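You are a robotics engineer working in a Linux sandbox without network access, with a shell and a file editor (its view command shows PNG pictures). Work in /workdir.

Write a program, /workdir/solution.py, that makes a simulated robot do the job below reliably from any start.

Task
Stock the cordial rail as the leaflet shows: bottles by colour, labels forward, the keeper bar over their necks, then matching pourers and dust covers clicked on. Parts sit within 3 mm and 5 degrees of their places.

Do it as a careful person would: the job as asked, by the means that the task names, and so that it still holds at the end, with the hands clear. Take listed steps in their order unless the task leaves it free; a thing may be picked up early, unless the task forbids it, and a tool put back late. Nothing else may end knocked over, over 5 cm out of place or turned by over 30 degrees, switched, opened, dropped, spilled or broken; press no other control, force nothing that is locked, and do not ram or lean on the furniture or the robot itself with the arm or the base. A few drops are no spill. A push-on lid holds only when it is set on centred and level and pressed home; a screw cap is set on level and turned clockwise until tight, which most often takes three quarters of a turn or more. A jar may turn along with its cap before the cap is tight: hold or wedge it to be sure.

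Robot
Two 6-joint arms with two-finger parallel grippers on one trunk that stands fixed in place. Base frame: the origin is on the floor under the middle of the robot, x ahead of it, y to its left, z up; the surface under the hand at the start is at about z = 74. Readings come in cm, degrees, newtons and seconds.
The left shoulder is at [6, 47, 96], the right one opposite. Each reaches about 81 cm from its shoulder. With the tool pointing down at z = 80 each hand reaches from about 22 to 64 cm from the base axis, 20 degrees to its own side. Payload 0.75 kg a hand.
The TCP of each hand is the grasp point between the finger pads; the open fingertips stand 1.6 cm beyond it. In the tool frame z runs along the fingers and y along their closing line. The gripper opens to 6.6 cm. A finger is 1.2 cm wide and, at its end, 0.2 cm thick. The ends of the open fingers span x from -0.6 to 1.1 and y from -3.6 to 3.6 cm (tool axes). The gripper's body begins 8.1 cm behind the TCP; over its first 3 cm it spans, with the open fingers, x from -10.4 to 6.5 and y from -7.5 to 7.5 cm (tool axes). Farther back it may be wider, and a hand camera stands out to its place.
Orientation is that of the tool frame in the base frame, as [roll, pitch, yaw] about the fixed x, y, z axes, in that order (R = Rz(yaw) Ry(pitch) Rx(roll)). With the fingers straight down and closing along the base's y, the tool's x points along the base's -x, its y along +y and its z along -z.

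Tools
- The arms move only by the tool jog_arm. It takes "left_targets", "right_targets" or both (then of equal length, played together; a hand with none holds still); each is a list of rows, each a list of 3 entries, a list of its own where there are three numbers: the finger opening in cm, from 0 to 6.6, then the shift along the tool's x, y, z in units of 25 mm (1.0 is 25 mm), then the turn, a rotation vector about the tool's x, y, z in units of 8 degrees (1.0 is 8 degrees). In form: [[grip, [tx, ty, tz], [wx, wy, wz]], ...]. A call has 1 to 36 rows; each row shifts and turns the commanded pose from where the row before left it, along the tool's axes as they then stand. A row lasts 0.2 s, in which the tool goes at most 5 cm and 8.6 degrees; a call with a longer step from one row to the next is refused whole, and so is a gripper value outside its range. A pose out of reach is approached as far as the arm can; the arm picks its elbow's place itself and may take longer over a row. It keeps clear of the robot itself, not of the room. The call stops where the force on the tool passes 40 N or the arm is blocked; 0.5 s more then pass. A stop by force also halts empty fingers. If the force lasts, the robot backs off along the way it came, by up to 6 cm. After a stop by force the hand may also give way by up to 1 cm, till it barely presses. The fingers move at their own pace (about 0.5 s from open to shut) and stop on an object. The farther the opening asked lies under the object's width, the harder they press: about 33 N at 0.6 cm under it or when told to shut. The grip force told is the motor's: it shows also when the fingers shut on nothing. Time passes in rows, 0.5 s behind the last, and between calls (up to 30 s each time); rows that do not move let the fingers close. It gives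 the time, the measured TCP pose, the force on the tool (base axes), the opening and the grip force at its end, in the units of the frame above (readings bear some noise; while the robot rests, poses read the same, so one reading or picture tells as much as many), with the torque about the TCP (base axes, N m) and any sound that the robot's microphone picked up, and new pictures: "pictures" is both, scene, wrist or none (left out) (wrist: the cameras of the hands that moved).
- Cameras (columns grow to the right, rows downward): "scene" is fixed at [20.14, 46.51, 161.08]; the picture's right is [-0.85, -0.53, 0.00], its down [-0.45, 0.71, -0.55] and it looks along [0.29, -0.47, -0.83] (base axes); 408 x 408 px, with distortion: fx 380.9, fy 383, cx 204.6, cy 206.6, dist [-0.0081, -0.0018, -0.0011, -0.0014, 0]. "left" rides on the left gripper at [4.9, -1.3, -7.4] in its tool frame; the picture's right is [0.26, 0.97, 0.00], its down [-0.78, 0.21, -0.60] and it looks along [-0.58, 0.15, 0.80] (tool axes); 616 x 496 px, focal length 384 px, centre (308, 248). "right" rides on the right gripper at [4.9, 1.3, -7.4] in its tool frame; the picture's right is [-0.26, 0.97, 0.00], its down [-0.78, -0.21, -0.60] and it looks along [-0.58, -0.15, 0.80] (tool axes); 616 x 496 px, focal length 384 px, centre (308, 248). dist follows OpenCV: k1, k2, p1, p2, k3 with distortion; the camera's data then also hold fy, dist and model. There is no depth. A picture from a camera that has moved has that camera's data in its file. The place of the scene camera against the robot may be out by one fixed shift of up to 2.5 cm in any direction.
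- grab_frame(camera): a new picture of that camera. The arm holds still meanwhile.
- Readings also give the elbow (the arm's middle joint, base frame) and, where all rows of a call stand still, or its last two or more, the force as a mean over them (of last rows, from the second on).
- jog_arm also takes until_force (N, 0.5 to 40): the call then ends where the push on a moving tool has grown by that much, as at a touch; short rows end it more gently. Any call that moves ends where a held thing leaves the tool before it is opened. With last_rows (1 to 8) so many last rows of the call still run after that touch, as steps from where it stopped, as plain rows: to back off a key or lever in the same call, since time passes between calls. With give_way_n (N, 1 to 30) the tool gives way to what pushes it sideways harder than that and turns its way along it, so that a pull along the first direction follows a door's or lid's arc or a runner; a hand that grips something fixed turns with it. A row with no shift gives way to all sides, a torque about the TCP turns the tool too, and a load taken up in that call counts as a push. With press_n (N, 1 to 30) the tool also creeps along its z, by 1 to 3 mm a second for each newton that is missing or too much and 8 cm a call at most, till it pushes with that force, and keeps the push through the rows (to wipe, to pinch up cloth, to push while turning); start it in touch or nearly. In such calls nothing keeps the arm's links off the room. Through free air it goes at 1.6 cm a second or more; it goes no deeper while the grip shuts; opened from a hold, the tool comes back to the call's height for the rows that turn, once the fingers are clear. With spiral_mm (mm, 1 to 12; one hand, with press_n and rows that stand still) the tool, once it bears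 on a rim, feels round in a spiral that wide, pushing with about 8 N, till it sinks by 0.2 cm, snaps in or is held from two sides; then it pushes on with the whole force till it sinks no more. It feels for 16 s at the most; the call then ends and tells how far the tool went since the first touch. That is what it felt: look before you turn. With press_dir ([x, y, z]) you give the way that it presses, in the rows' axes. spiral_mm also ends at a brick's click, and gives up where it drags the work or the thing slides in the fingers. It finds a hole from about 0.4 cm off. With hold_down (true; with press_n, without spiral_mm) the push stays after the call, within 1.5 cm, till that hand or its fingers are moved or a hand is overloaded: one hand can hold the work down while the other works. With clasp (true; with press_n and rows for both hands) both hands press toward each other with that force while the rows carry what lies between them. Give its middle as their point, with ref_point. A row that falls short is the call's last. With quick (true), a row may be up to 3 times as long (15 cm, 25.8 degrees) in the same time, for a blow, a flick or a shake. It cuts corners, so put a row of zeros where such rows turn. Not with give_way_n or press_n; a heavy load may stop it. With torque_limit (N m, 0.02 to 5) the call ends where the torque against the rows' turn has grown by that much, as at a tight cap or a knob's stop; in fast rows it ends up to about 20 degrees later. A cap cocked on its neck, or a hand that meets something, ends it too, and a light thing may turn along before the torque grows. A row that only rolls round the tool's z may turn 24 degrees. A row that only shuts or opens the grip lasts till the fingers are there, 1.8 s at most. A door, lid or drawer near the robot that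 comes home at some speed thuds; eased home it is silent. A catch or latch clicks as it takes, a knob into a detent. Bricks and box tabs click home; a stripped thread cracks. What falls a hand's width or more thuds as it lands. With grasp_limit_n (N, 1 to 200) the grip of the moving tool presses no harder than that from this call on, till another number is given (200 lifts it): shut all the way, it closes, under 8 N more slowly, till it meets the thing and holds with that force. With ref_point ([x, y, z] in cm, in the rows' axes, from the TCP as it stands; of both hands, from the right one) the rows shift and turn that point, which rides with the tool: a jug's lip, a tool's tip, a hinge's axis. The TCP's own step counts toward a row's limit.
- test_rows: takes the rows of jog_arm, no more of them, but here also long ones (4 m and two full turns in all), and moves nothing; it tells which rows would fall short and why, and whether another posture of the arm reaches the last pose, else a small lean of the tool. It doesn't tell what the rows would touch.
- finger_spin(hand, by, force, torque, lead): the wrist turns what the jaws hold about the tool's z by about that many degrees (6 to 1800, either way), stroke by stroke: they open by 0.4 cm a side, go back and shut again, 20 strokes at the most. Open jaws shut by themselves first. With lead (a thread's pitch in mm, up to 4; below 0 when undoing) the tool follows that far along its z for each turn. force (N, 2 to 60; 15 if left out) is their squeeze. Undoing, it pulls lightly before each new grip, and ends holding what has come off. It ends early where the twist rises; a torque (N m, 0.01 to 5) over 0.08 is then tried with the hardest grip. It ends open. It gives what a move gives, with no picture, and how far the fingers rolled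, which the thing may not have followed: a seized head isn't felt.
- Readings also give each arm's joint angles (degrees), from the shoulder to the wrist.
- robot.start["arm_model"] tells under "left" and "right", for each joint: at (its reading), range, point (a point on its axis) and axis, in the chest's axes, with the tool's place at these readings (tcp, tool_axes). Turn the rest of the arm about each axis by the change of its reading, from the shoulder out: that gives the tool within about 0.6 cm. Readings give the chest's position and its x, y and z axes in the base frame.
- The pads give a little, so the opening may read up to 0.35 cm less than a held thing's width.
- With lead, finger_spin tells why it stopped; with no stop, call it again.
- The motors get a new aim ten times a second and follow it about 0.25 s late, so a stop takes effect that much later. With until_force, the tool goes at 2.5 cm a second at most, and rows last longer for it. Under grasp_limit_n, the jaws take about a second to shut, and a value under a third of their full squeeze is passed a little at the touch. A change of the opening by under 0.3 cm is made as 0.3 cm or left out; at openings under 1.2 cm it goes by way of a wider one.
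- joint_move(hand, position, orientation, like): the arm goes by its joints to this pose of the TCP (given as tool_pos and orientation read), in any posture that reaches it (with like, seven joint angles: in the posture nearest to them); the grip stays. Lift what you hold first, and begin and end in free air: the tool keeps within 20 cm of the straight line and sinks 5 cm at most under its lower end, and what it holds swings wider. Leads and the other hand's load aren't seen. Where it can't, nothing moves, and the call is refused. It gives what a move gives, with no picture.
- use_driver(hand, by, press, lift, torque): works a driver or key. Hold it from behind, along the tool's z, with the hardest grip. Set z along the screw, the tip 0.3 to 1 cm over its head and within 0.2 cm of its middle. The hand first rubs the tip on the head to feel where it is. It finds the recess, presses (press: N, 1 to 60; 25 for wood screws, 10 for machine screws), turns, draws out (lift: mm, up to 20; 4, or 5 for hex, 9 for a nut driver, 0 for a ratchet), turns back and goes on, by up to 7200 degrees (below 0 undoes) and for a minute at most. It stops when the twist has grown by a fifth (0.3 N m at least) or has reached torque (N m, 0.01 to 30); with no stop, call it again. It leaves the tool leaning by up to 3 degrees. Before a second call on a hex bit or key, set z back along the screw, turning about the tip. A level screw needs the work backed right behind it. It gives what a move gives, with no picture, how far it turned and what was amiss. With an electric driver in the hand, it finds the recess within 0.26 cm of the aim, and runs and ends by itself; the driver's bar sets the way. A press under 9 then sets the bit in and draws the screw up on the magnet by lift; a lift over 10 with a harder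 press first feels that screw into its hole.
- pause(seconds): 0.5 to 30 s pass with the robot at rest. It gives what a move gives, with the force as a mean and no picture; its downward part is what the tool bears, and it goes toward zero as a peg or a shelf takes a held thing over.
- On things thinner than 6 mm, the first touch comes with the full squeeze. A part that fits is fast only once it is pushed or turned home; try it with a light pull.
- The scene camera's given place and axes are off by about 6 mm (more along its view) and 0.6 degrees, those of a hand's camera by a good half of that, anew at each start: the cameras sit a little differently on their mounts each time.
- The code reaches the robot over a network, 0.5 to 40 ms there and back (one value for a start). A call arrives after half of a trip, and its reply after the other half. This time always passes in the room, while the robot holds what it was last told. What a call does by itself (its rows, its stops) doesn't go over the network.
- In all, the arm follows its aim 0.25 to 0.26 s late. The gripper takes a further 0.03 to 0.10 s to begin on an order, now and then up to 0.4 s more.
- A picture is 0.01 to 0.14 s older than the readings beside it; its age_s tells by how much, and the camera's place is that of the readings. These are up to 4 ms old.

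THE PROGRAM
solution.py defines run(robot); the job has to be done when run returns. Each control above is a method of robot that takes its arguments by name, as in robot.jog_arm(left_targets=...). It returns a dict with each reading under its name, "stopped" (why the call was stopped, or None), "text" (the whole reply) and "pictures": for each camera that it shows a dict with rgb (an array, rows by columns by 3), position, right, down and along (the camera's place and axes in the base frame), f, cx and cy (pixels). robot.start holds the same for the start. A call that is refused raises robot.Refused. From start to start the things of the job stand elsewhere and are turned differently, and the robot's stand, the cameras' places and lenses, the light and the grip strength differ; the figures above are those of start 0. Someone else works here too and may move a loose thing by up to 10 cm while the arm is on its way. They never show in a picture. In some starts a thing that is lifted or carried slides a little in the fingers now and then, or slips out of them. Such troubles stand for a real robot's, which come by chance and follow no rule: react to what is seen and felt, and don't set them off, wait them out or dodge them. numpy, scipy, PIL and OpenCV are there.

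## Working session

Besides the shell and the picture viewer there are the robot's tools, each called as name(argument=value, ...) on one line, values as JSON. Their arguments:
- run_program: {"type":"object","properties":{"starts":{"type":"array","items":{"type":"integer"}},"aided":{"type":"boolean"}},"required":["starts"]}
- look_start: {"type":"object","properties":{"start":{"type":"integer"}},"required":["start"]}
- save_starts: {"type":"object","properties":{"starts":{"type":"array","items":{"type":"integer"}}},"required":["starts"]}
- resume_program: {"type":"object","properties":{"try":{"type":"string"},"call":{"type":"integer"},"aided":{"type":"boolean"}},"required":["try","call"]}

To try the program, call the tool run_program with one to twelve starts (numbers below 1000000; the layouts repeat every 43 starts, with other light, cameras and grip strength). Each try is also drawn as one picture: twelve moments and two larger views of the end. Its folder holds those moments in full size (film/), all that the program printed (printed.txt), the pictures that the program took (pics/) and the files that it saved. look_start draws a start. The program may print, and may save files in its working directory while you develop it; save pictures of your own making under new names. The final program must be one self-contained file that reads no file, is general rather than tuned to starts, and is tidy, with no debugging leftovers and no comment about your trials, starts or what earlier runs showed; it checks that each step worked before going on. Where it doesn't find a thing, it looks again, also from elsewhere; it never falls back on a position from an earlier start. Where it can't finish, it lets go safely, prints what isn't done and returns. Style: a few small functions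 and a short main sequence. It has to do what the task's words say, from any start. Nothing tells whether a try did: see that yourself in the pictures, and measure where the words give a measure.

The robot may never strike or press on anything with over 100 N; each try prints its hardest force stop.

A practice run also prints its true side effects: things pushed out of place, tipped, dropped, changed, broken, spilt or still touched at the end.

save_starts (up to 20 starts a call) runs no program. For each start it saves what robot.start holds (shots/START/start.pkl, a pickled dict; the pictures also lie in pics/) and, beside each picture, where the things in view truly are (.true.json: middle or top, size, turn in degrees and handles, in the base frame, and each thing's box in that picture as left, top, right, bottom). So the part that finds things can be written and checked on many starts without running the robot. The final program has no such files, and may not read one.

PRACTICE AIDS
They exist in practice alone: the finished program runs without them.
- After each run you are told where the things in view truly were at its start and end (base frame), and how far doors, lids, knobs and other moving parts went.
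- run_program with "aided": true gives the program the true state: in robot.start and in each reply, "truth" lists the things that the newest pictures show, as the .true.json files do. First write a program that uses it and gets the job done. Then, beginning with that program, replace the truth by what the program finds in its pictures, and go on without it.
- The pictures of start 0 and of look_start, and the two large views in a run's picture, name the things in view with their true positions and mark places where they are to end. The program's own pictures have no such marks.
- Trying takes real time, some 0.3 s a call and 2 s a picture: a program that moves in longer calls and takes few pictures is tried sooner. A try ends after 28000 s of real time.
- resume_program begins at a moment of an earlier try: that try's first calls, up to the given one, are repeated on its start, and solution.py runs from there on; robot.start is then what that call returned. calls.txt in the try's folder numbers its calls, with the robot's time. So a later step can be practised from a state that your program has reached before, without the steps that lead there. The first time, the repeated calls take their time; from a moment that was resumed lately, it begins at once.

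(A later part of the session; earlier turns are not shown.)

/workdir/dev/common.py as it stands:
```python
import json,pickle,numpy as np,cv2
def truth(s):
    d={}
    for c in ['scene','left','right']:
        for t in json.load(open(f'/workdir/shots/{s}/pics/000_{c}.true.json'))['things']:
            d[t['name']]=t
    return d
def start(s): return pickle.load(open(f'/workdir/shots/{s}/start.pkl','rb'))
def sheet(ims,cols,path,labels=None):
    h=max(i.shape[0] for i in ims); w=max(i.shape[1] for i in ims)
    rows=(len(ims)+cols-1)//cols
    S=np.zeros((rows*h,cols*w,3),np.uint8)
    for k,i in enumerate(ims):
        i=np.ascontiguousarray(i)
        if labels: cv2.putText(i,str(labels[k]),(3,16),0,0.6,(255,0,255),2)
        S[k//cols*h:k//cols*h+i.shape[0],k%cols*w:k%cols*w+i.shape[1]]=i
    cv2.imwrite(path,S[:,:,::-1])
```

View /workdir/tmp/sc0.png

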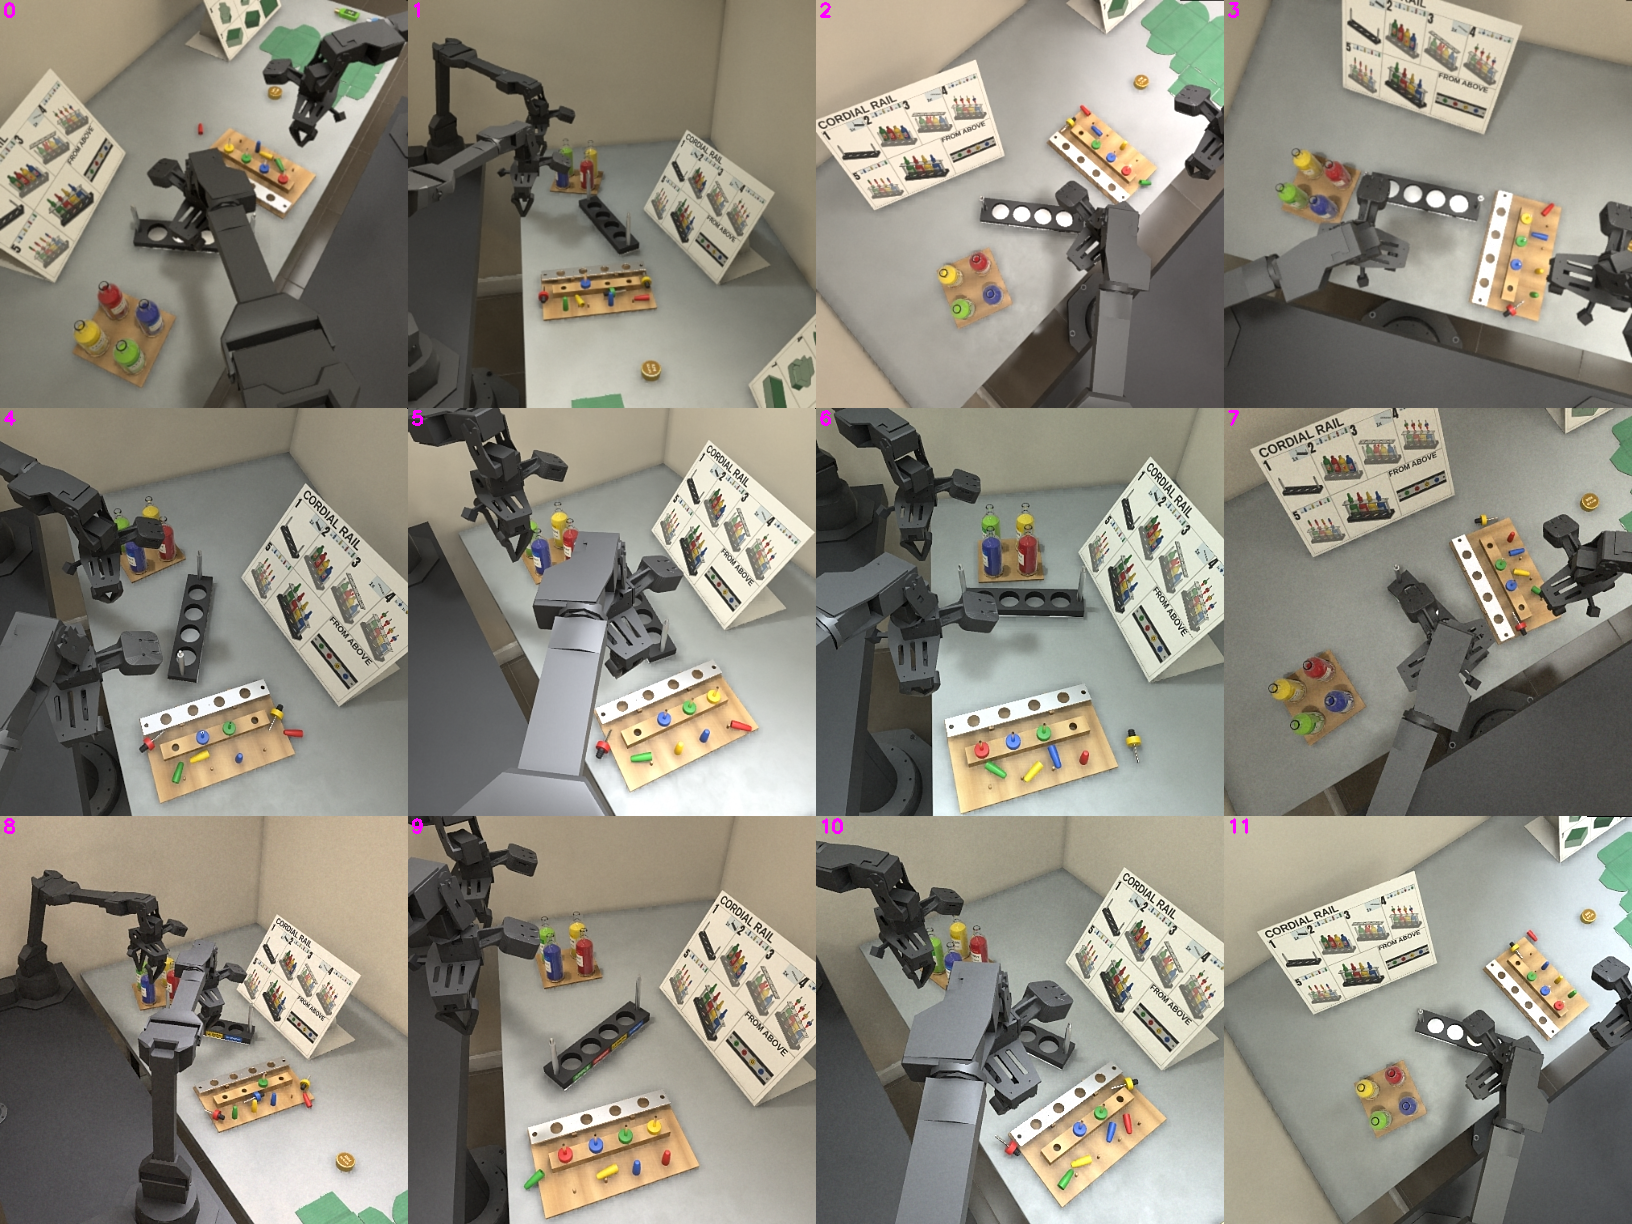

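View /workdir/tmp/sc1.png

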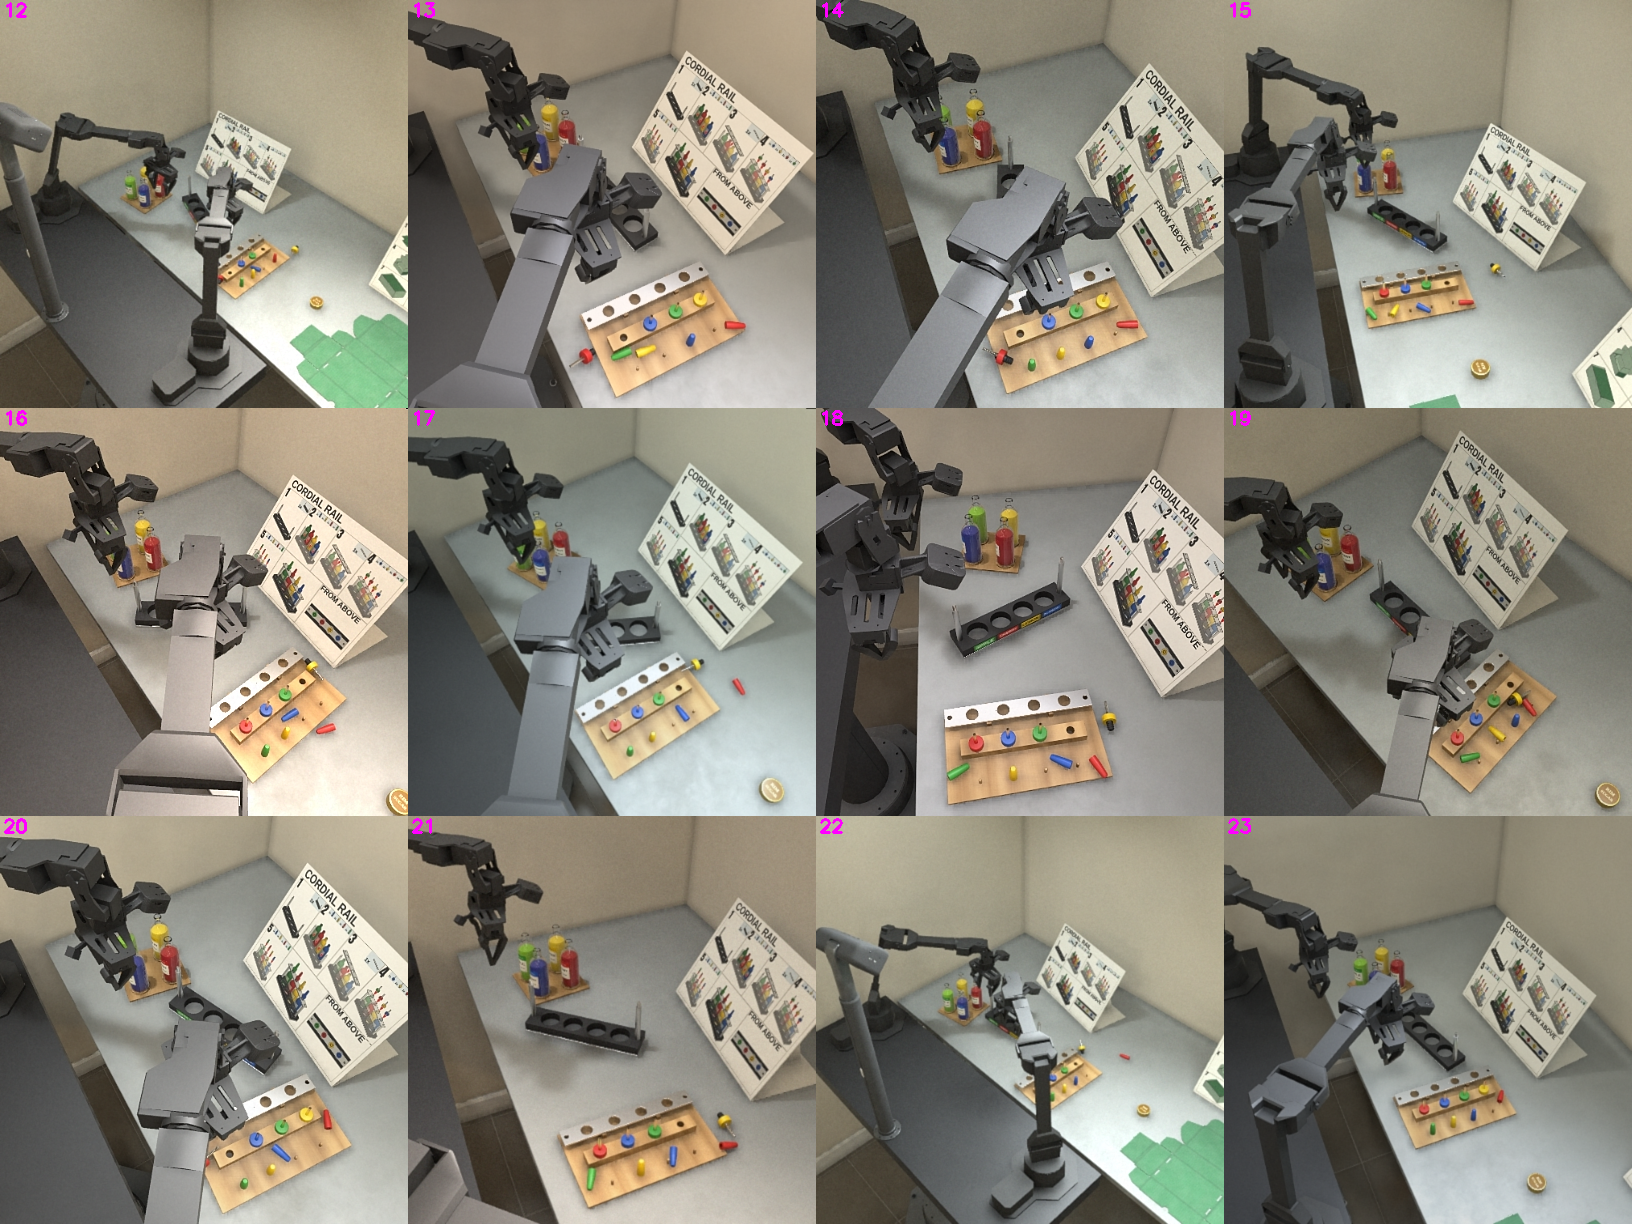

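```bash
cd /workdir/dev; python3 -c "
from common import *
sheet([start(s)['pictures'][c]['rgb'] for s in [1,3,4] for c in ['left','right']],3,'../tmp/h0.png',[1,1,3,3,4,4])
import matplotlib
" 2>&1 | tail -1; python3 -c "
import importlib
for m in ['mujoco','torch','sklearn','skimage','numba','matplotlib','PIL']:
    try: importlib.import_module(m); print(m,'ok')
    except Exception as e: print(m,'no')
"; which gcc g++ cc
```

```text
ModuleNotFoundError: No module named 'matplotlib'
mujoco ok
torch no
sklearn no
skimage no
numba no
matplotlib no
PIL okwhich: no gcc in (/usr/local/sbin:/usr/local/bin:/usr/sbin:/usr/bin:/sbin:/bin)
which: no g++ in (/usr/local/sbin:/usr/local/bin:/usr/sbin:/usr/bin:/sbin:/bin)
which: no cc in (/usr/local/sbin:/usr/local/bin:/usr/sbin:/usr/bin:/sbin:/bin)
```

View /workdir/tmp/h0.png

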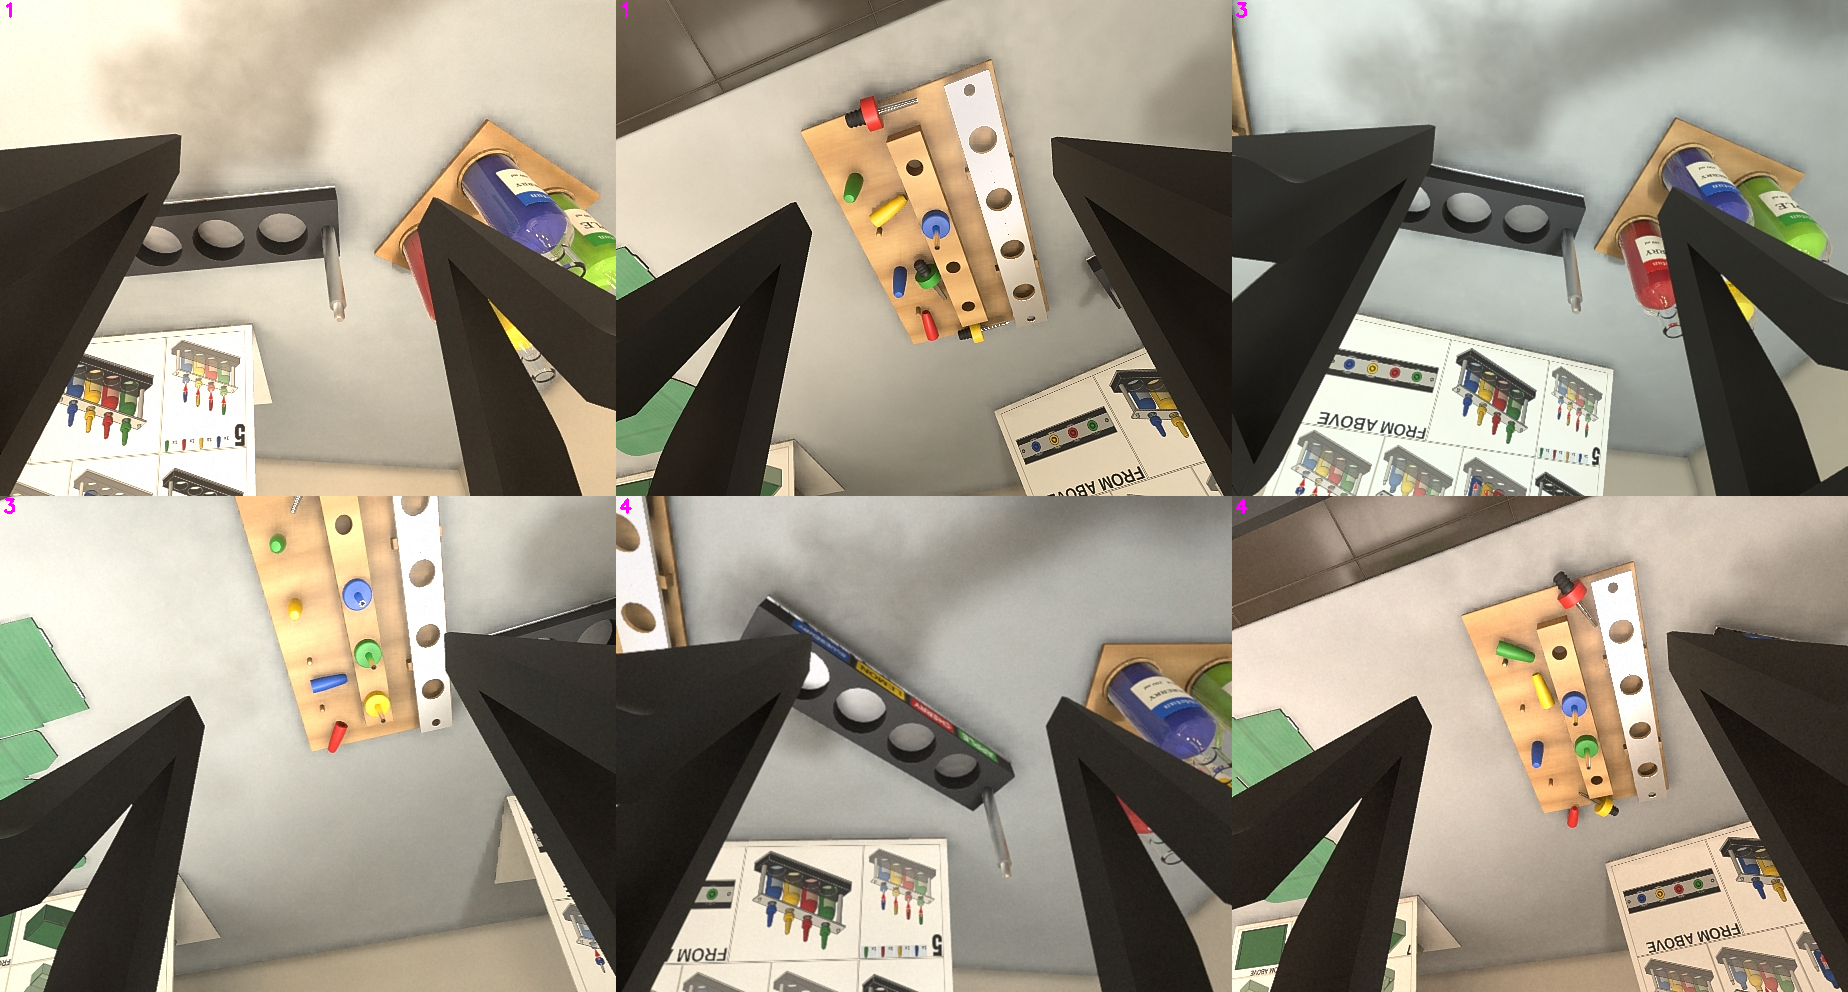

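```bash
cd /workdir; cat > dev/ex_base.py <<'E'
import numpy as np, pickle, time
from scipy.spatial.transform import Rotation as Rot
np.set_printoptions(precision=2,suppress=True,linewidth=200)
def rpy(o): return Rot.from_euler('xyz',o,degrees=True).as_matrix()
def rv(v): return Rot.from_rotvec(np.radians(v)).as_matrix()
def logr(R): return np.degrees(Rot.from_matrix(R).as_rotvec())
DOWN=np.diag([-1.,1,-1])
def down(yaw=0,pitch=0): return rv([0,0,yaw])@rv([0,-pitch,0])@DOWN
class Arm:
    def __init__(s,robot,h):
        s.r=robot;s.h=h;s.last=robot.start;s.grip=6.6;s.log=[]
    @property
    def p(s): return np.array(s.last[s.h+'_tool_pos'],float)
    @property
    def R(s): return rpy(s.last[s.h+'_orientation'])
    def rows(s,p0,R0,p,R,step=4.,turn=8.,grip=None):
        w=logr(R0.T@R); n=int(max(1,np.ceil(np.linalg.norm(p-p0)/step),np.ceil(np.linalg.norm(w)/turn)))
        out=[]
        for i in range(n):
            Ri=R0@rv(w*i/n)
            out.append([s.grip,list(Ri.T@(p-p0)/n/2.5),list(w/n/8)])
        return out
    def jog(s,rows,**k):
        for i in range(0,len(rows),36):
            s.last=s.r.jog_arm(**{s.h+'_targets':rows[i:i+36]},**k)
        return s.last
    def go(s,p,R,**k):
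        p=np.array(p,float)
        r=s.jog(s.rows(s.p,s.R,p,R),**k)
        print(s.h,'go',p,'err',s.p-p,logr(s.R@R.T),'q',r[s.h+'_joint angles'],'F',r[s.h+'_force'],r['stopped'],r['time'])
        return r
E
cat dev/ex_base.py > solution.py; cat >> solution.py <<'E'
def run(robot):
    L=Arm(robot,'left');R=Arm(robot,'right');log=[]
    def snap(a):
        r=robot.grab_frame(camera=a.h); log.append(r)
        return r
    print(robot.start.keys())
    r=L.jog([[6.6,[0,0,0],[0,0,0]]]);print(r['text'])
    for i in range(2):
        r=L.jog([[6.6,[0,0,0],[0,0,0]]]);print(L.p,r['left_orientation'])
    L.go([40,25,105],down()); r=snap(L); print(r.keys(), r['text'])
    R.go([35,-25,105],down()); snap(R)
    L.go([50,10,100],down(0,25)); snap(L)
    L.go([58,10,98],down(0,25)); snap(L)
    L.go([58,0,98],down(0,25)); snap(L)
    L.go([58,18,98],down(0,25)); snap(L)
    L.go([45,18,100],down(0,0)); snap(L)
    L.go([42,30,100],down(0,0)); snap(L)
    L.go([42,30,100],down(0,-20)); snap(L)
    R.go([40,-20,90],down()); snap(R)
    R.go([45,-20,90],down(0,-30)); snap(R)
    R.go([45,-20,85],down(0,-30)); snap(R)
    pickle.dump(log,open('log.pkl','wb'))
E
```

```text
(no output)
```

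run_program(starts=[3], aided=true)

```text
start 3: the program ran to its end; ended at 17 s after 27 calls; force stops 0; side effects: none; picture: runs/005_start3/film.png
truly, at the start (base frame, cm): cordial rail middle [51.9, 4.8, 81.1], turned 92.0 degrees; keeper bar middle [43.6, -15.5, 76.2], turned -1.0 degrees; apple cordial bottle middle [42.8, 36.6, 81.8], turned -96.0 degrees; cherry cordial bottle middle [51.0, 27.3, 81.8], turned -96.0 degrees; lemon cordial bottle middle [51.8, 35.7, 81.8], turned -96.0 degrees; blueberry cordial bottle middle [42.0, 28.2, 81.8], turned -96.0 degrees; green pourer middle [46.5, -22.1, 78.3], turned -91.0 degrees; green dust cover middle [34.5, -28.1, 76.9], turned -91.0 degrees; red pourer middle [30.1, -24.0, 76.1], turned -126.0 degrees; red dust cover middle [56.9, -27.6, 75.5], turned 51.0 degrees; yellow pourer middle [52.5, -22.1, 78.3], turned -91.0 degrees; yellow dust cover middle [40.5, -28.2, 76.9], turned -91.0 degrees; blue pourer middle [40.5, -22.0, 78.3], turned -91.0 degrees; blue dust cover middle [49.4, -26.7, 75.5], turned 171.0 degrees; pourer board middle [43.5, -22.0, 75.4], turned -91.0 degrees; bottle board middle [46.9, 32.0, 74.6], turned -96.0 degrees
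truly, at the end (base frame, cm): cordial rail middle [51.9, 4.8, 81.1], turned 92.0 degrees; keeper bar middle [43.6, -15.5, 76.2], turned -1.0 degrees; apple cordial bottle middle [42.8, 36.6, 81.8], turned -96.0 degrees; cherry cordial bottle middle [51.0, 27.3, 81.8], turned -96.0 degrees; lemon cordial bottle middle [51.8, 35.7, 81.8], turned -96.0 degrees; blueberry cordial bottle middle [42.0, 28.2, 81.8], turned -96.0 degrees; green pourer middle [46.5, -22.1, 78.3], turned -91.0 degrees; green dust cover middle [34.5, -28.1, 76.9], turned -91.0 degrees; red pourer middle [30.1, -24.0, 76.1], turned -126.0 degrees; red dust cover middle [56.9, -27.6, 75.5], turned 51.0 degrees; yellow pourer middle [52.5, -22.1, 78.3], turned -91.0 degrees; yellow dust cover middle [40.5, -28.2, 76.9], turned -91.0 degrees; blue pourer middle [40.5, -22.0, 78.3], turned -91.0 degrees; blue dust cover middle [49.4, -26.7, 75.5], turned 171.0 degrees; pourer board middle [43.5, -22.0, 75.4], turned -91.0 degrees; bottle board middle [46.9, 32.0, 74.6], turned -96.0 degrees
, -1.93, 1.11]
left_torque: [0.1, 0.0, -0.02]
left_width: 6.59
left_finger_force: 0.1
left_joint angles: [52.8, 21.3, 0.0, 68.6, 0.1, 91.4, 52.6]
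left_elbow: [15.92, 33.9, 121.78]
right_tool_pos: [36.73, -25.73, 108.45]
right_orientation: [-179.3, -0.9, -179.7]
right_force: [-0.1, 1.1, -0.4]
right_mean force: [0.0, 0.39, -0.16]
right_torque: [-0.01, -0.06, -0.02]
right_width: 6.59
right_finger_force: 0.1
right_joint angles: [34.7, 3.8, 0.0, 80.7, -0.1, 96.7, 34.4]
right_elbow: [12.51, -42.49, 125.49]
left joints allow a turn about the tool's z of: [220.0, -120.0]
chest position: [0.01, 0.01, 95.99]
chest axes: [[1.0, 0.0, 0.0], [0.0, 1.0, 0.0], [0.0, 0.0, 1.0]]
[ 33.78  10.35 101.9 ] [179.1, -0.8, 179.8]
[ 33.77  10.35 101.9 ] [179.1, -0.8, 179.8]
left go [ 40.  25. 105.] err [ 0.15 -0.25 -0.33] [-0.   0.4  0.2] q [32.9, 9.6, 0.0, 80.3, 0.3, 90.5, 33.1] F [5.8, -4.4, 1.8] None 3.7
dict_keys(['stopped', 'text', 'taken', 'truth', 'pictures']) taken
right go [ 35. -25. 105.] err [ 0.33 -0.1  -0.23] [-0.4  0.4  0. ] q [36.7, 1.7, 0.0, 90.4, 0.0, 88.6, 36.7] F [6.0, 4.3, 1.6] None 4.5
left go [ 50.  10. 100.] err [-0.61  0.59  0.17] [ 0.18  0.5  -0.42] q [46.0, 31.1, 0.0, 59.4, -18.2, 72.8, 48.4] F [-5.9, 7.3, -3.1] None 6.0
left go [58. 10. 98.] err [-0.45 -0.38  0.52] [-0.27 -0.3   0.17] q [40.9, 57.2, 0.0, 14.6, -16.1, 88.5, 38.8] F [-4.1, 4.0, 0.7] None 7.2
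left go [58.  0. 98.] err [-0.42  9.6   0.53] [-0.36 -0.3   0.33] q [40.9, 57.9, 0.0, 13.2, -16.1, 89.2, 38.7] F [-3.1, 2.0, 0.6] None 8.0
left go [58. 18. 98.] err [ 0.24 -0.06 -1.17] [0.27 0.7  0.33] q [33.5, 37.1, 0.0, 55.3, -14.5, 67.8, 36.9] F [10.9, -7.0, 1.5] None 9.3
left go [ 45.  18. 100.] err [0.31 0.26 0.46] [ 0.09 -1.2  -0.5 ] q [36.5, 25.8, 0.0, 64.2, -0.7, 89.2, 36.0] F [8.0, -5.8, 0.7] None 10.6
left go [ 42.  30. 100.] err [-0.41 -0.23  0.29] [-0.2  0.7  0.1] q [25.6, 8.0, 0.0, 90.8, 0.5, 81.7, 25.6] F [5.6, -4.4, 2.5] None 12.0
left go [ 42.  30. 100.] err [-0.36  0.14  0.14] [-0.28 -0.7  -0.2 ] q [21.6, 19.5, 0.0, 76.9, 7.4, 101.5, 21.7] F [-7.1, 2.2, -2.0] None 13.1
right go [ 40. -20.  90.] err [-0.52 -0.17  0.47] [ 0.1 -0.2  0.1] q [38.7, 18.9, 0.0, 94.7, 0.0, 66.3, 38.6] F [-5.4, -5.2, 0.2] None 14.7
right go [ 45. -20.  90.] err [ 0.2   0.17 -0.07] [-0.09 -0.4  -0.25] q [29.0, 48.4, 0.0, 49.6, 14.6, 107.9, 30.5] F [-10.3, -5.3, 0.1] None 16.0
right go [ 45. -20.  85.] err [0.28 0.42 0.43] [ 0.52 -0.1  -0.1 ] q [29.0, 51.4, 0.0, 52.6, 14.7, 102.1, 28.6] F [1.4, 1.4, 2.0] None 17.0
```

```bash
cd /workdir; ls runs/005_start3 runs/005_start3/pics; head -30 runs/005_start3/printed.txt; cat runs/005_start3/calls.txt | head -8; cd dev; python3 -c "
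from common import *
log=pickle.load(open('../runs/005_start3/log.pkl','rb'))
print(log[0]['text'],log[0]['taken'])
ims=[list(r['pictures'].values())[0]['rgb'][::-1,::-1] for r in log]
sheet(ims[2:6],2,'../tmp/a.png');sheet(ims[6:],3,'../tmp/b.png')
"
```

```text
runs/005_start3:
calls.txt
film
film.png
log.pkl
pics
printed.txt
solution.py

runs/005_start3/pics:
000_left.json
000_left.png
000_right.json
000_right.png
000_scene.json
000_scene.png
005_left.json
005_left.png
007_right.json
007_right.png
010_left.json
010_left.png
012_left.json
012_left.png
014_left.json
014_left.png
016_left.json
016_left.png
018_left.json
018_left.png
021_left.json
021_left.png
023_left.json
023_left.png
025_right.json
025_right.png
027_right.json
027_right.png
029_right.json
029_right.png
dict_keys(['stopped', 'text', 'time', 'left_tool_pos', 'left_orientation', 'left_force', 'left_torque', 'left_width', 'left_finger_force', 'left_joint angles', 'left_elbow', 'right_tool_pos', 'right_orientation', 'right_force', 'right_torque', 'right_width', 'right_finger_force', 'right_joint angles', 'right_elbow', 'chest position', 'chest axes', 'truth', 'pictures', 'arm_model'])
time: 0.8
left_tool_pos: [33.78, 10.35, 101.91]
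left_orientation: [179.1, -0.8, 179.8]
left_force: [2.2, -2.8, 1.5]
left_mean force: [1.56, -1.93, 1.11]
left_torque: [0.1, 0.0, -0.02]
left_width: 6.59
left_finger_force: 0.1
left_joint angles: [52.8, 21.3, 0.0, 68.6, 0.1, 91.4, 52.6]
left_elbow: [15.92, 33.9, 121.78]
right_tool_pos: [36.73, -25.73, 108.45]
right_orientation: [-179.3, -0.9, -179.7]
right_force: [-0.1, 1.1, -0.4]
right_mean force: [0.0, 0.39, -0.16]
right_torque: [-0.01, -0.06, -0.02]
right_width: 6.59
right_finger_force: 0.1
right_joint angles: [34.7, 3.8, 0.0, 80.7, -0.1, 96.7, 34.4]
right_elbow: [12.51, -42.49, 125.49]
left joints allow a turn about the tool's z of: [220.0, -120.0]
chest position: [0.01, 0.01, 95.99]
chest axes: [[1.0, 0.0, 0.0], [0.0, 1.0, 0.0], [0.0, 0.0, 1.0]]
[ 33.78  10.35 101.9 ] [179.1, -0.8, 179.8]
[ 33.77  10.35 101.9 ] [179.1, -0.8, 179.8]
left go [ 40.  25. 105.] err [ 0.15 -0.25 -0.33] [-0.   0.4  0.2] q [32.9, 9.6, 0.0, 80.3, 0.3, 90.5, 33.1] F [5.8, -4.4, 1.8] None 3.7
dict_keys(['stopped', 'text', 'taken', 'truth', 'pictures']) taken
right go [ 35. -25. 105.] err [ 0.33 -0.1  -0.23] [-0.4  0.4  0. ] q [36.7, 1.7, 0.0, 90.4, 0.0, 88.6, 36.7] F [6.0, 4.3, 1.6] None 4.5
left go [ 50.  10. 100.] err [-0.61  0.59  0.17] [ 0.18  0.5  -0.42] q [46.0, 31.1, 0.0, 59.4, -18.2, 72.8, 48.4] F [-5.9, 7.3, -3.1] None 6.0
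left go [58. 10. 98.] err [-0.45 -0.38  0.52] [-0.27 -0.3   0.17] q [40.9, 57.2, 0.0, 14.6, -16.1, 88.5, 38.8] F [-4.1, 4.0, 0.7] None 7.2
1 0.8 s jog_arm
2 1.5 s jog_arm
3 2.2 s jog_arm
4 3.7 s jog_arm
5 3.7 s grab_frame
6 4.5 s jog_arm
7 4.5 s grab_frame
8 6.0 s jog_arm
taken 
```

View /workdir/tmp/a.png

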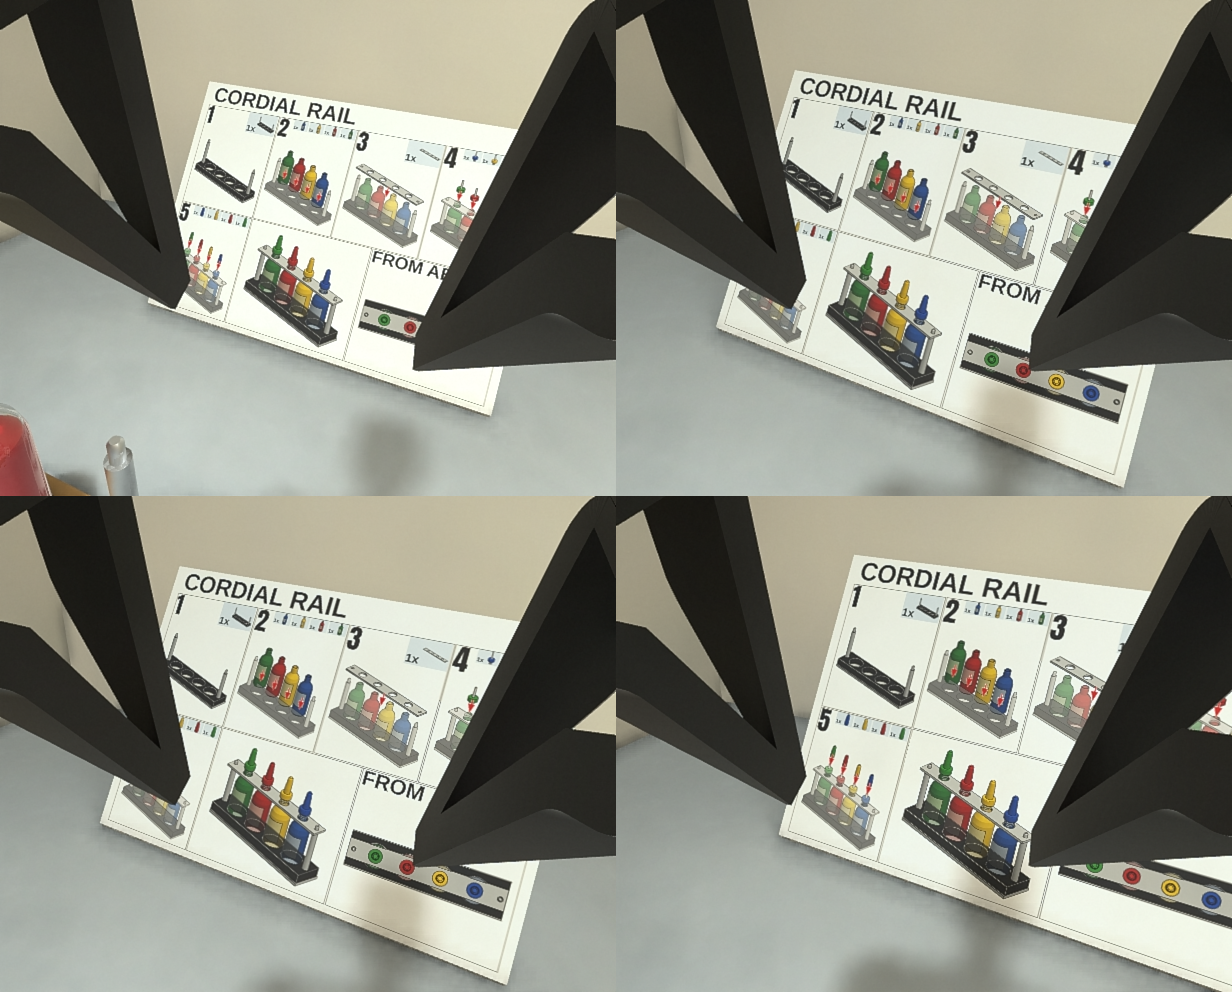

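View /workdir/tmp/b.png

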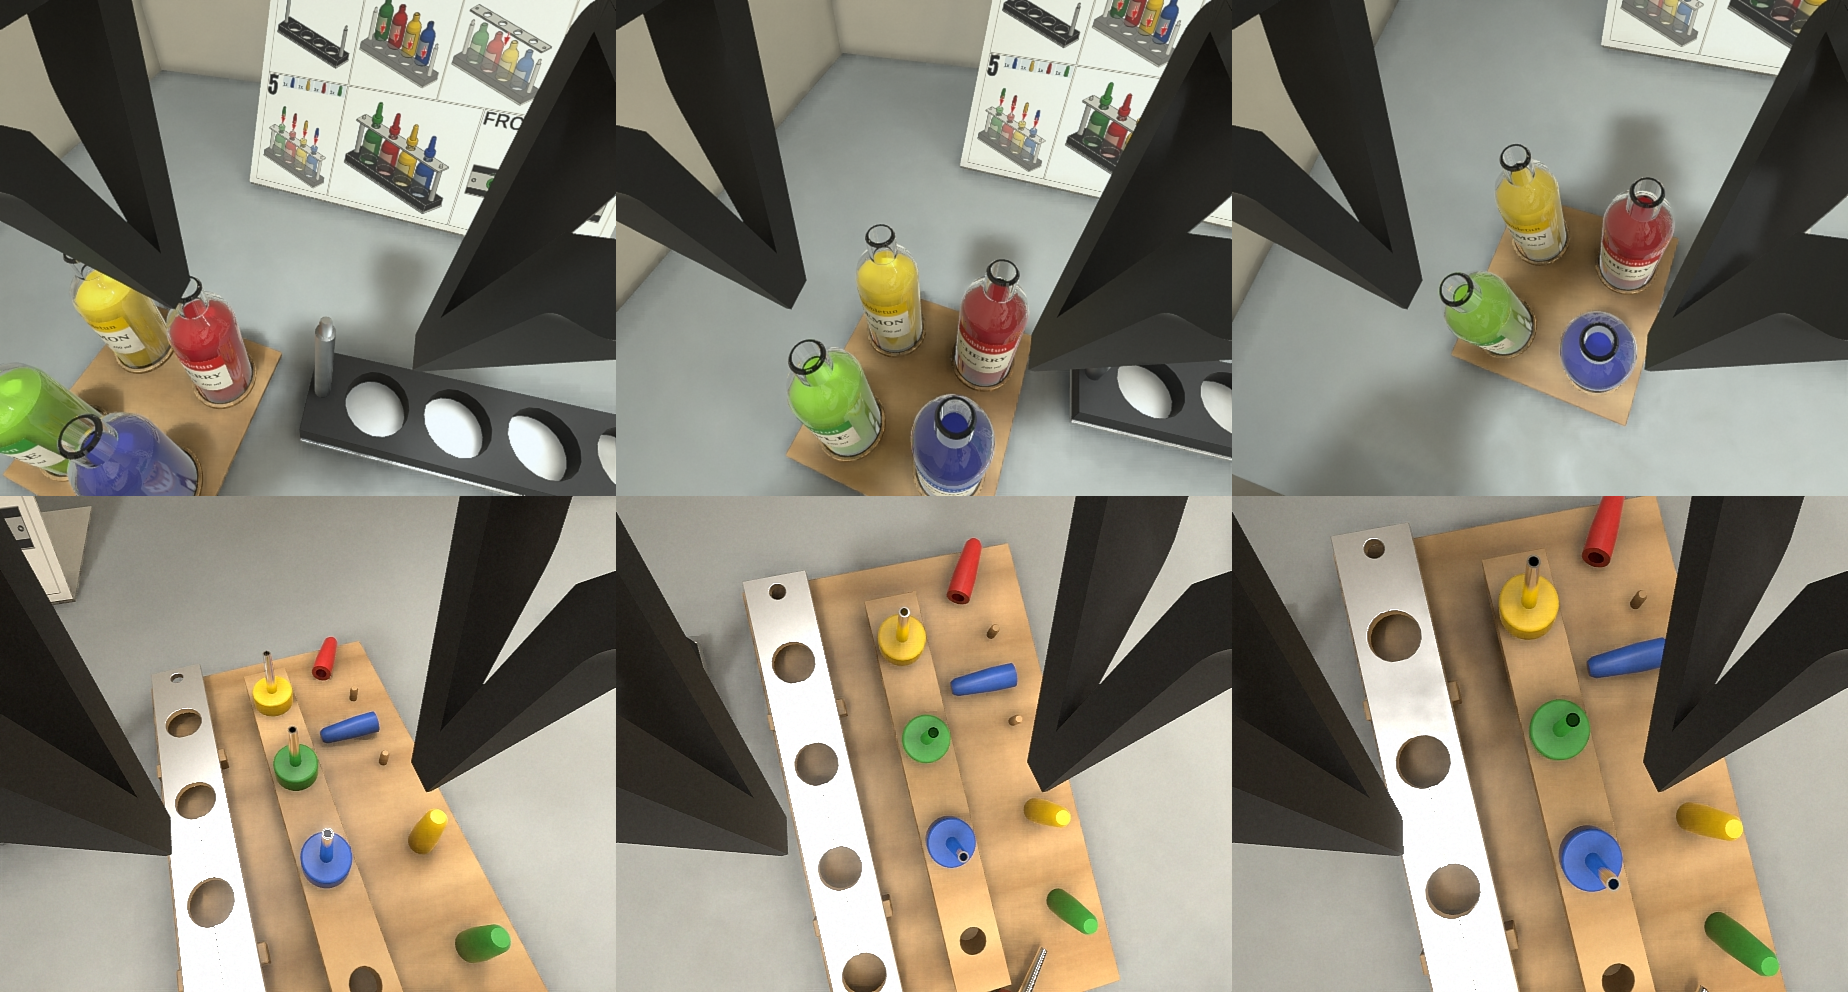

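```bash
cd /workdir/dev; python3 -c "
from common import *
SL=np.array([6,47]);SR=np.array([6,-47])
for s in range(43):
    t=truth(s); r=t['cordial rail']; a=np.radians(r['yaw']); u=np.array([np.cos(a),np.sin(a)])
    S=[np.array(r['centre'][:2])+k*u for k in (-9,-3,3,9)]
    B=[v for n,v in t.items() if 'cordial bottle' in n]
    P=[(n,v) for n,v in t.items() if ('pourer' in n or 'cover' in n) and 'board' not in n]
    print(s,'L',[int(np.linalg.norm(x-SL)) for x in S],'R',[int(np.linalg.norm(x-SR)) for x in S],'byaw',set(int(b['yaw']) for b in B),'bmax',int(max(np.linalg.norm(b['centre'][:2]-SL) for b in B)),
     ' '.join('%s%s:%d,%d,%.1f/%d'%(n[0],n.split()[1][0],v['centre'][0],v['centre'][1],v['centre'][2],v['tilt']) for n,v in P if v['tilt']>3 and (abs(v['tilt']-93)>2 or np.linalg.norm(v['centre'][:2]-SR)>62 or v['centre'][0]<30)), 'n',sum(v['tilt']>3 for n,v in P if 'pourer' in n),sum(v['tilt']>3 for n,v in P if 'cover' in n),len(P))
"
```

```text
0 L [53, 55, 57, 59] R [60, 66, 71, 76] byaw {-82} bmax 47 rd:65,-24,74.7/93 n 0 3 8
1 L [68, 64, 59, 54] R [74, 76, 80, 83] byaw {-106} bmax 50 yp:63,-16,76.1/93 n 3 2 8
2 L [59, 60, 61, 62] R [62, 68, 73, 79] byaw {-111} bmax 50 gd:35,-24,75.2/115 yp:64,-21,76.1/93 n 1 3 8
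3 L [68, 64, 60, 56] R [62, 67, 71, 75] byaw {-96} bmax 49  n 1 2 8
4 L [54, 54, 55, 57] R [82, 76, 70, 65] byaw {-79} bmax 45 rd:61,-20,75.1/78 n 2 3 8
5 L [67, 63, 60, 58] R [65, 70, 75, 80] byaw {-94} bmax 45 rp:29,-17,75.3/93 n 1 2 8
6 L [62, 57, 51, 46] R [83, 80, 77, 75] byaw {-94} bmax 51 yp:68,-20,75.3/93 n 1 3 8
7 L [61, 58, 55, 52] R [73, 69, 64, 60] byaw {-85} bmax 44 yp:63,-18,75.3/93 n 2 3 8
8 L [47, 53, 59, 65] R [75, 73, 72, 71] byaw {-103} bmax 44 rd:57,-29,75.4/70 n 3 1 8
9 L [58, 59, 60, 62] R [57, 63, 69, 74] byaw {-86} bmax 45 gd:29,-25,75.2/115 n 0 2 8
10 L [67, 61, 56, 51] R [68, 70, 73, 76] byaw {-77} bmax 51 rp:33,-14,75.9/63 yp:63,-17,76.1/93 n 2 4 8
11 L [56, 56, 57, 59] R [58, 64, 69, 75] byaw {-101} bmax 45  n 1 1 8
12 L [56, 58, 60, 62] R [81, 75, 69, 64] byaw {-83} bmax 44 yp:66,-28,75.3/93 n 2 1 8
13 L [64, 59, 55, 51] R [68, 72, 77, 81] byaw {-80} bmax 45 rp:28,-19,75.8/66 n 1 3 8
14 L [52, 54, 56, 59] R [77, 71, 65, 60] byaw {-97} bmax 44  n 1 1 8
15 L [46, 52, 57, 63] R [77, 74, 72, 70] byaw {-97} bmax 44 yp:70,-15,75.3/93 n 1 4 8
16 L [62, 56, 50, 44] R [71, 71, 71, 71] byaw {-101} bmax 44  n 1 2 8
17 L [69, 63, 58, 52] R [65, 63, 62, 62] byaw {-69} bmax 48  n 1 2 8
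18 L [56, 58, 61, 64] R [64, 69, 74, 80] byaw {-106} bmax 50 yp:67,-19,75.3/93 n 1 3 8
19 L [60, 63, 67, 71] R [79, 75, 70, 66] byaw {-85} bmax 53  n 1 3 8
20 L [51, 55, 60, 65] R [80, 77, 74, 71] byaw {-100} bmax 46  n 1 2 8
21 L [65, 59, 53, 47] R [76, 76, 76, 77] byaw {-85} bmax 51 rd:66,-29,75.1/110 yp:69,-25,75.3/93 n 1 3 8
22 L [49, 53, 56, 61] R [80, 75, 71, 66] byaw {-81} bmax 43 rd:70,-29,74.7/93 yp:61,-13,75.9/63 n 1 1 8
23 L [73, 68, 63, 59] R [69, 72, 75, 78] byaw {-72} bmax 54 rd:68,-24,75.5/94 n 0 1 8
24 L [58, 53, 48, 44] R [81, 77, 74, 71] byaw {-86} bmax 46 yp:67,-27,75.3/93 n 1 2 8
25 L [43, 49, 55, 61] R [67, 66, 66, 66] byaw {-69} bmax 40 rp:29,-18,76.1/93 n 2 1 8
26 L [37, 43, 49, 55] R [75, 73, 72, 70] byaw {-87} bmax 40 yp:58,-9,75.3/93 n 1 3 8
27 L [67, 63, 59, 55] R [61, 65, 70, 74] byaw {-95} bmax 42 rd:67,-28,74.7/93 n 1 1 8
28 L [61, 59, 57, 56] R [58, 64, 69, 75] byaw {-77} bmax 45 yp:61,-21,75.8/121 n 1 2 7
29 L [63, 57, 52, 47] R [66, 69, 72, 76] byaw {-73} bmax 43  n 1 2 8
30 L [53, 57, 61, 65] R [76, 71, 66, 62] byaw {-83} bmax 47  n 2 2 8
31 L [52, 57, 63, 68] R [63, 64, 65, 67] byaw {-114} bmax 45  n 0 2 8
32 L [60, 58, 58, 57] R [60, 66, 72, 78] byaw {-90} bmax 43 rp:29,-25,75.3/93 rd:59,-27,75.4/96 n 2 3 8
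33 L [60, 56, 53, 50] R [54, 59, 65, 70] byaw {-77} bmax 43 yp:60,-24,75.9/63 n 1 2 8
34 L [55, 61, 66, 72] R [71, 69, 68, 67] byaw {-72} bmax 51 yp:68,-25,75.3/93 n 1 4 8
35 L [56, 58, 60, 63] R [64, 69, 75, 80] byaw {-62} bmax 50 rp:36,-23,75.8/121 n 2 2 8
36 L [54, 58, 63, 68] R [79, 76, 72, 70] byaw {-81} bmax 52 yp:64,-24,76.1/93 n 1 3 8
37 L [47, 48, 50, 53] R [73, 78, 84, 90] byaw {-90} bmax 42 yp:60,-13,75.3/93 n 2 2 8
38 L [49, 50, 53, 56] R [66, 71, 76, 82] byaw {-101} bmax 43 rp:29,-13,75.3/96 n 1 3 8
39 L [67, 62, 56, 51] R [77, 74, 72, 70] byaw {-82} bmax 48 rd:67,-24,74.7/93 yp:64,-14,76.1/93 n 2 3 8
40 L [53, 54, 56, 58] R [62, 68, 74, 79] byaw {-80} bmax 46 yp:63,-19,75.3/95 n 1 1 8
41 L [59, 61, 63, 65] R [77, 72, 66, 60] byaw {-89} bmax 53 rd:61,-30,75.4/90 n 2 3 8
42 L [60, 64, 68, 72] R [52, 55, 59, 63] byaw {-107} bmax 46 rp:25,-26,75.3/93 rd:59,-27,75.5/96 n 2 1 8
```

```bash
cd /workdir; cat dev/ex_base.py > solution.py; cat >> solution.py <<'E'
def run(robot):
    L=Arm(robot,'left');R=Arm(robot,'right');log=[]
    def mv(a,d,n=1,**k):
        p0=a.p
        r=a.jog([[a.grip,list(a.R.T@np.array(d)/2.5/n),[0,0,0]]]*n,**k)
        print('mv',d,'->',a.p-p0,a.p,r[a.h+'_joint angles'],r[a.h+'_force'],r['stopped'])
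    L.go([45,20,100],down())
    for i in range(2): mv(L,[0,0,0])
    for i in range(10): mv(L,[0.1,0,0])
    for i in range(14): mv(L,[-0.1,0,0])
    for i in range(6): mv(L,[0,0,-0.2])
    for i in range(8): mv(L,[0,0,0.2])
    for i in range(2):
        mv(L,[0,3,0]);mv(L,[0,-3,0])
    L.go([51.4,18.2,96],down())
    L.go([51.4,18.2,86],down(),pictures='wrist')
    L.grip=0
    mv(L,[0,0,0],4,pictures='wrist'); print(L.last['text'])
    mv(L,[-9,0,0],20,pictures='both')
    L.grip=6.6
    mv(L,[0,0,0],4)
    mv(L,[0,0,12],6,pictures='both')
E
```

```text
(no output)
```

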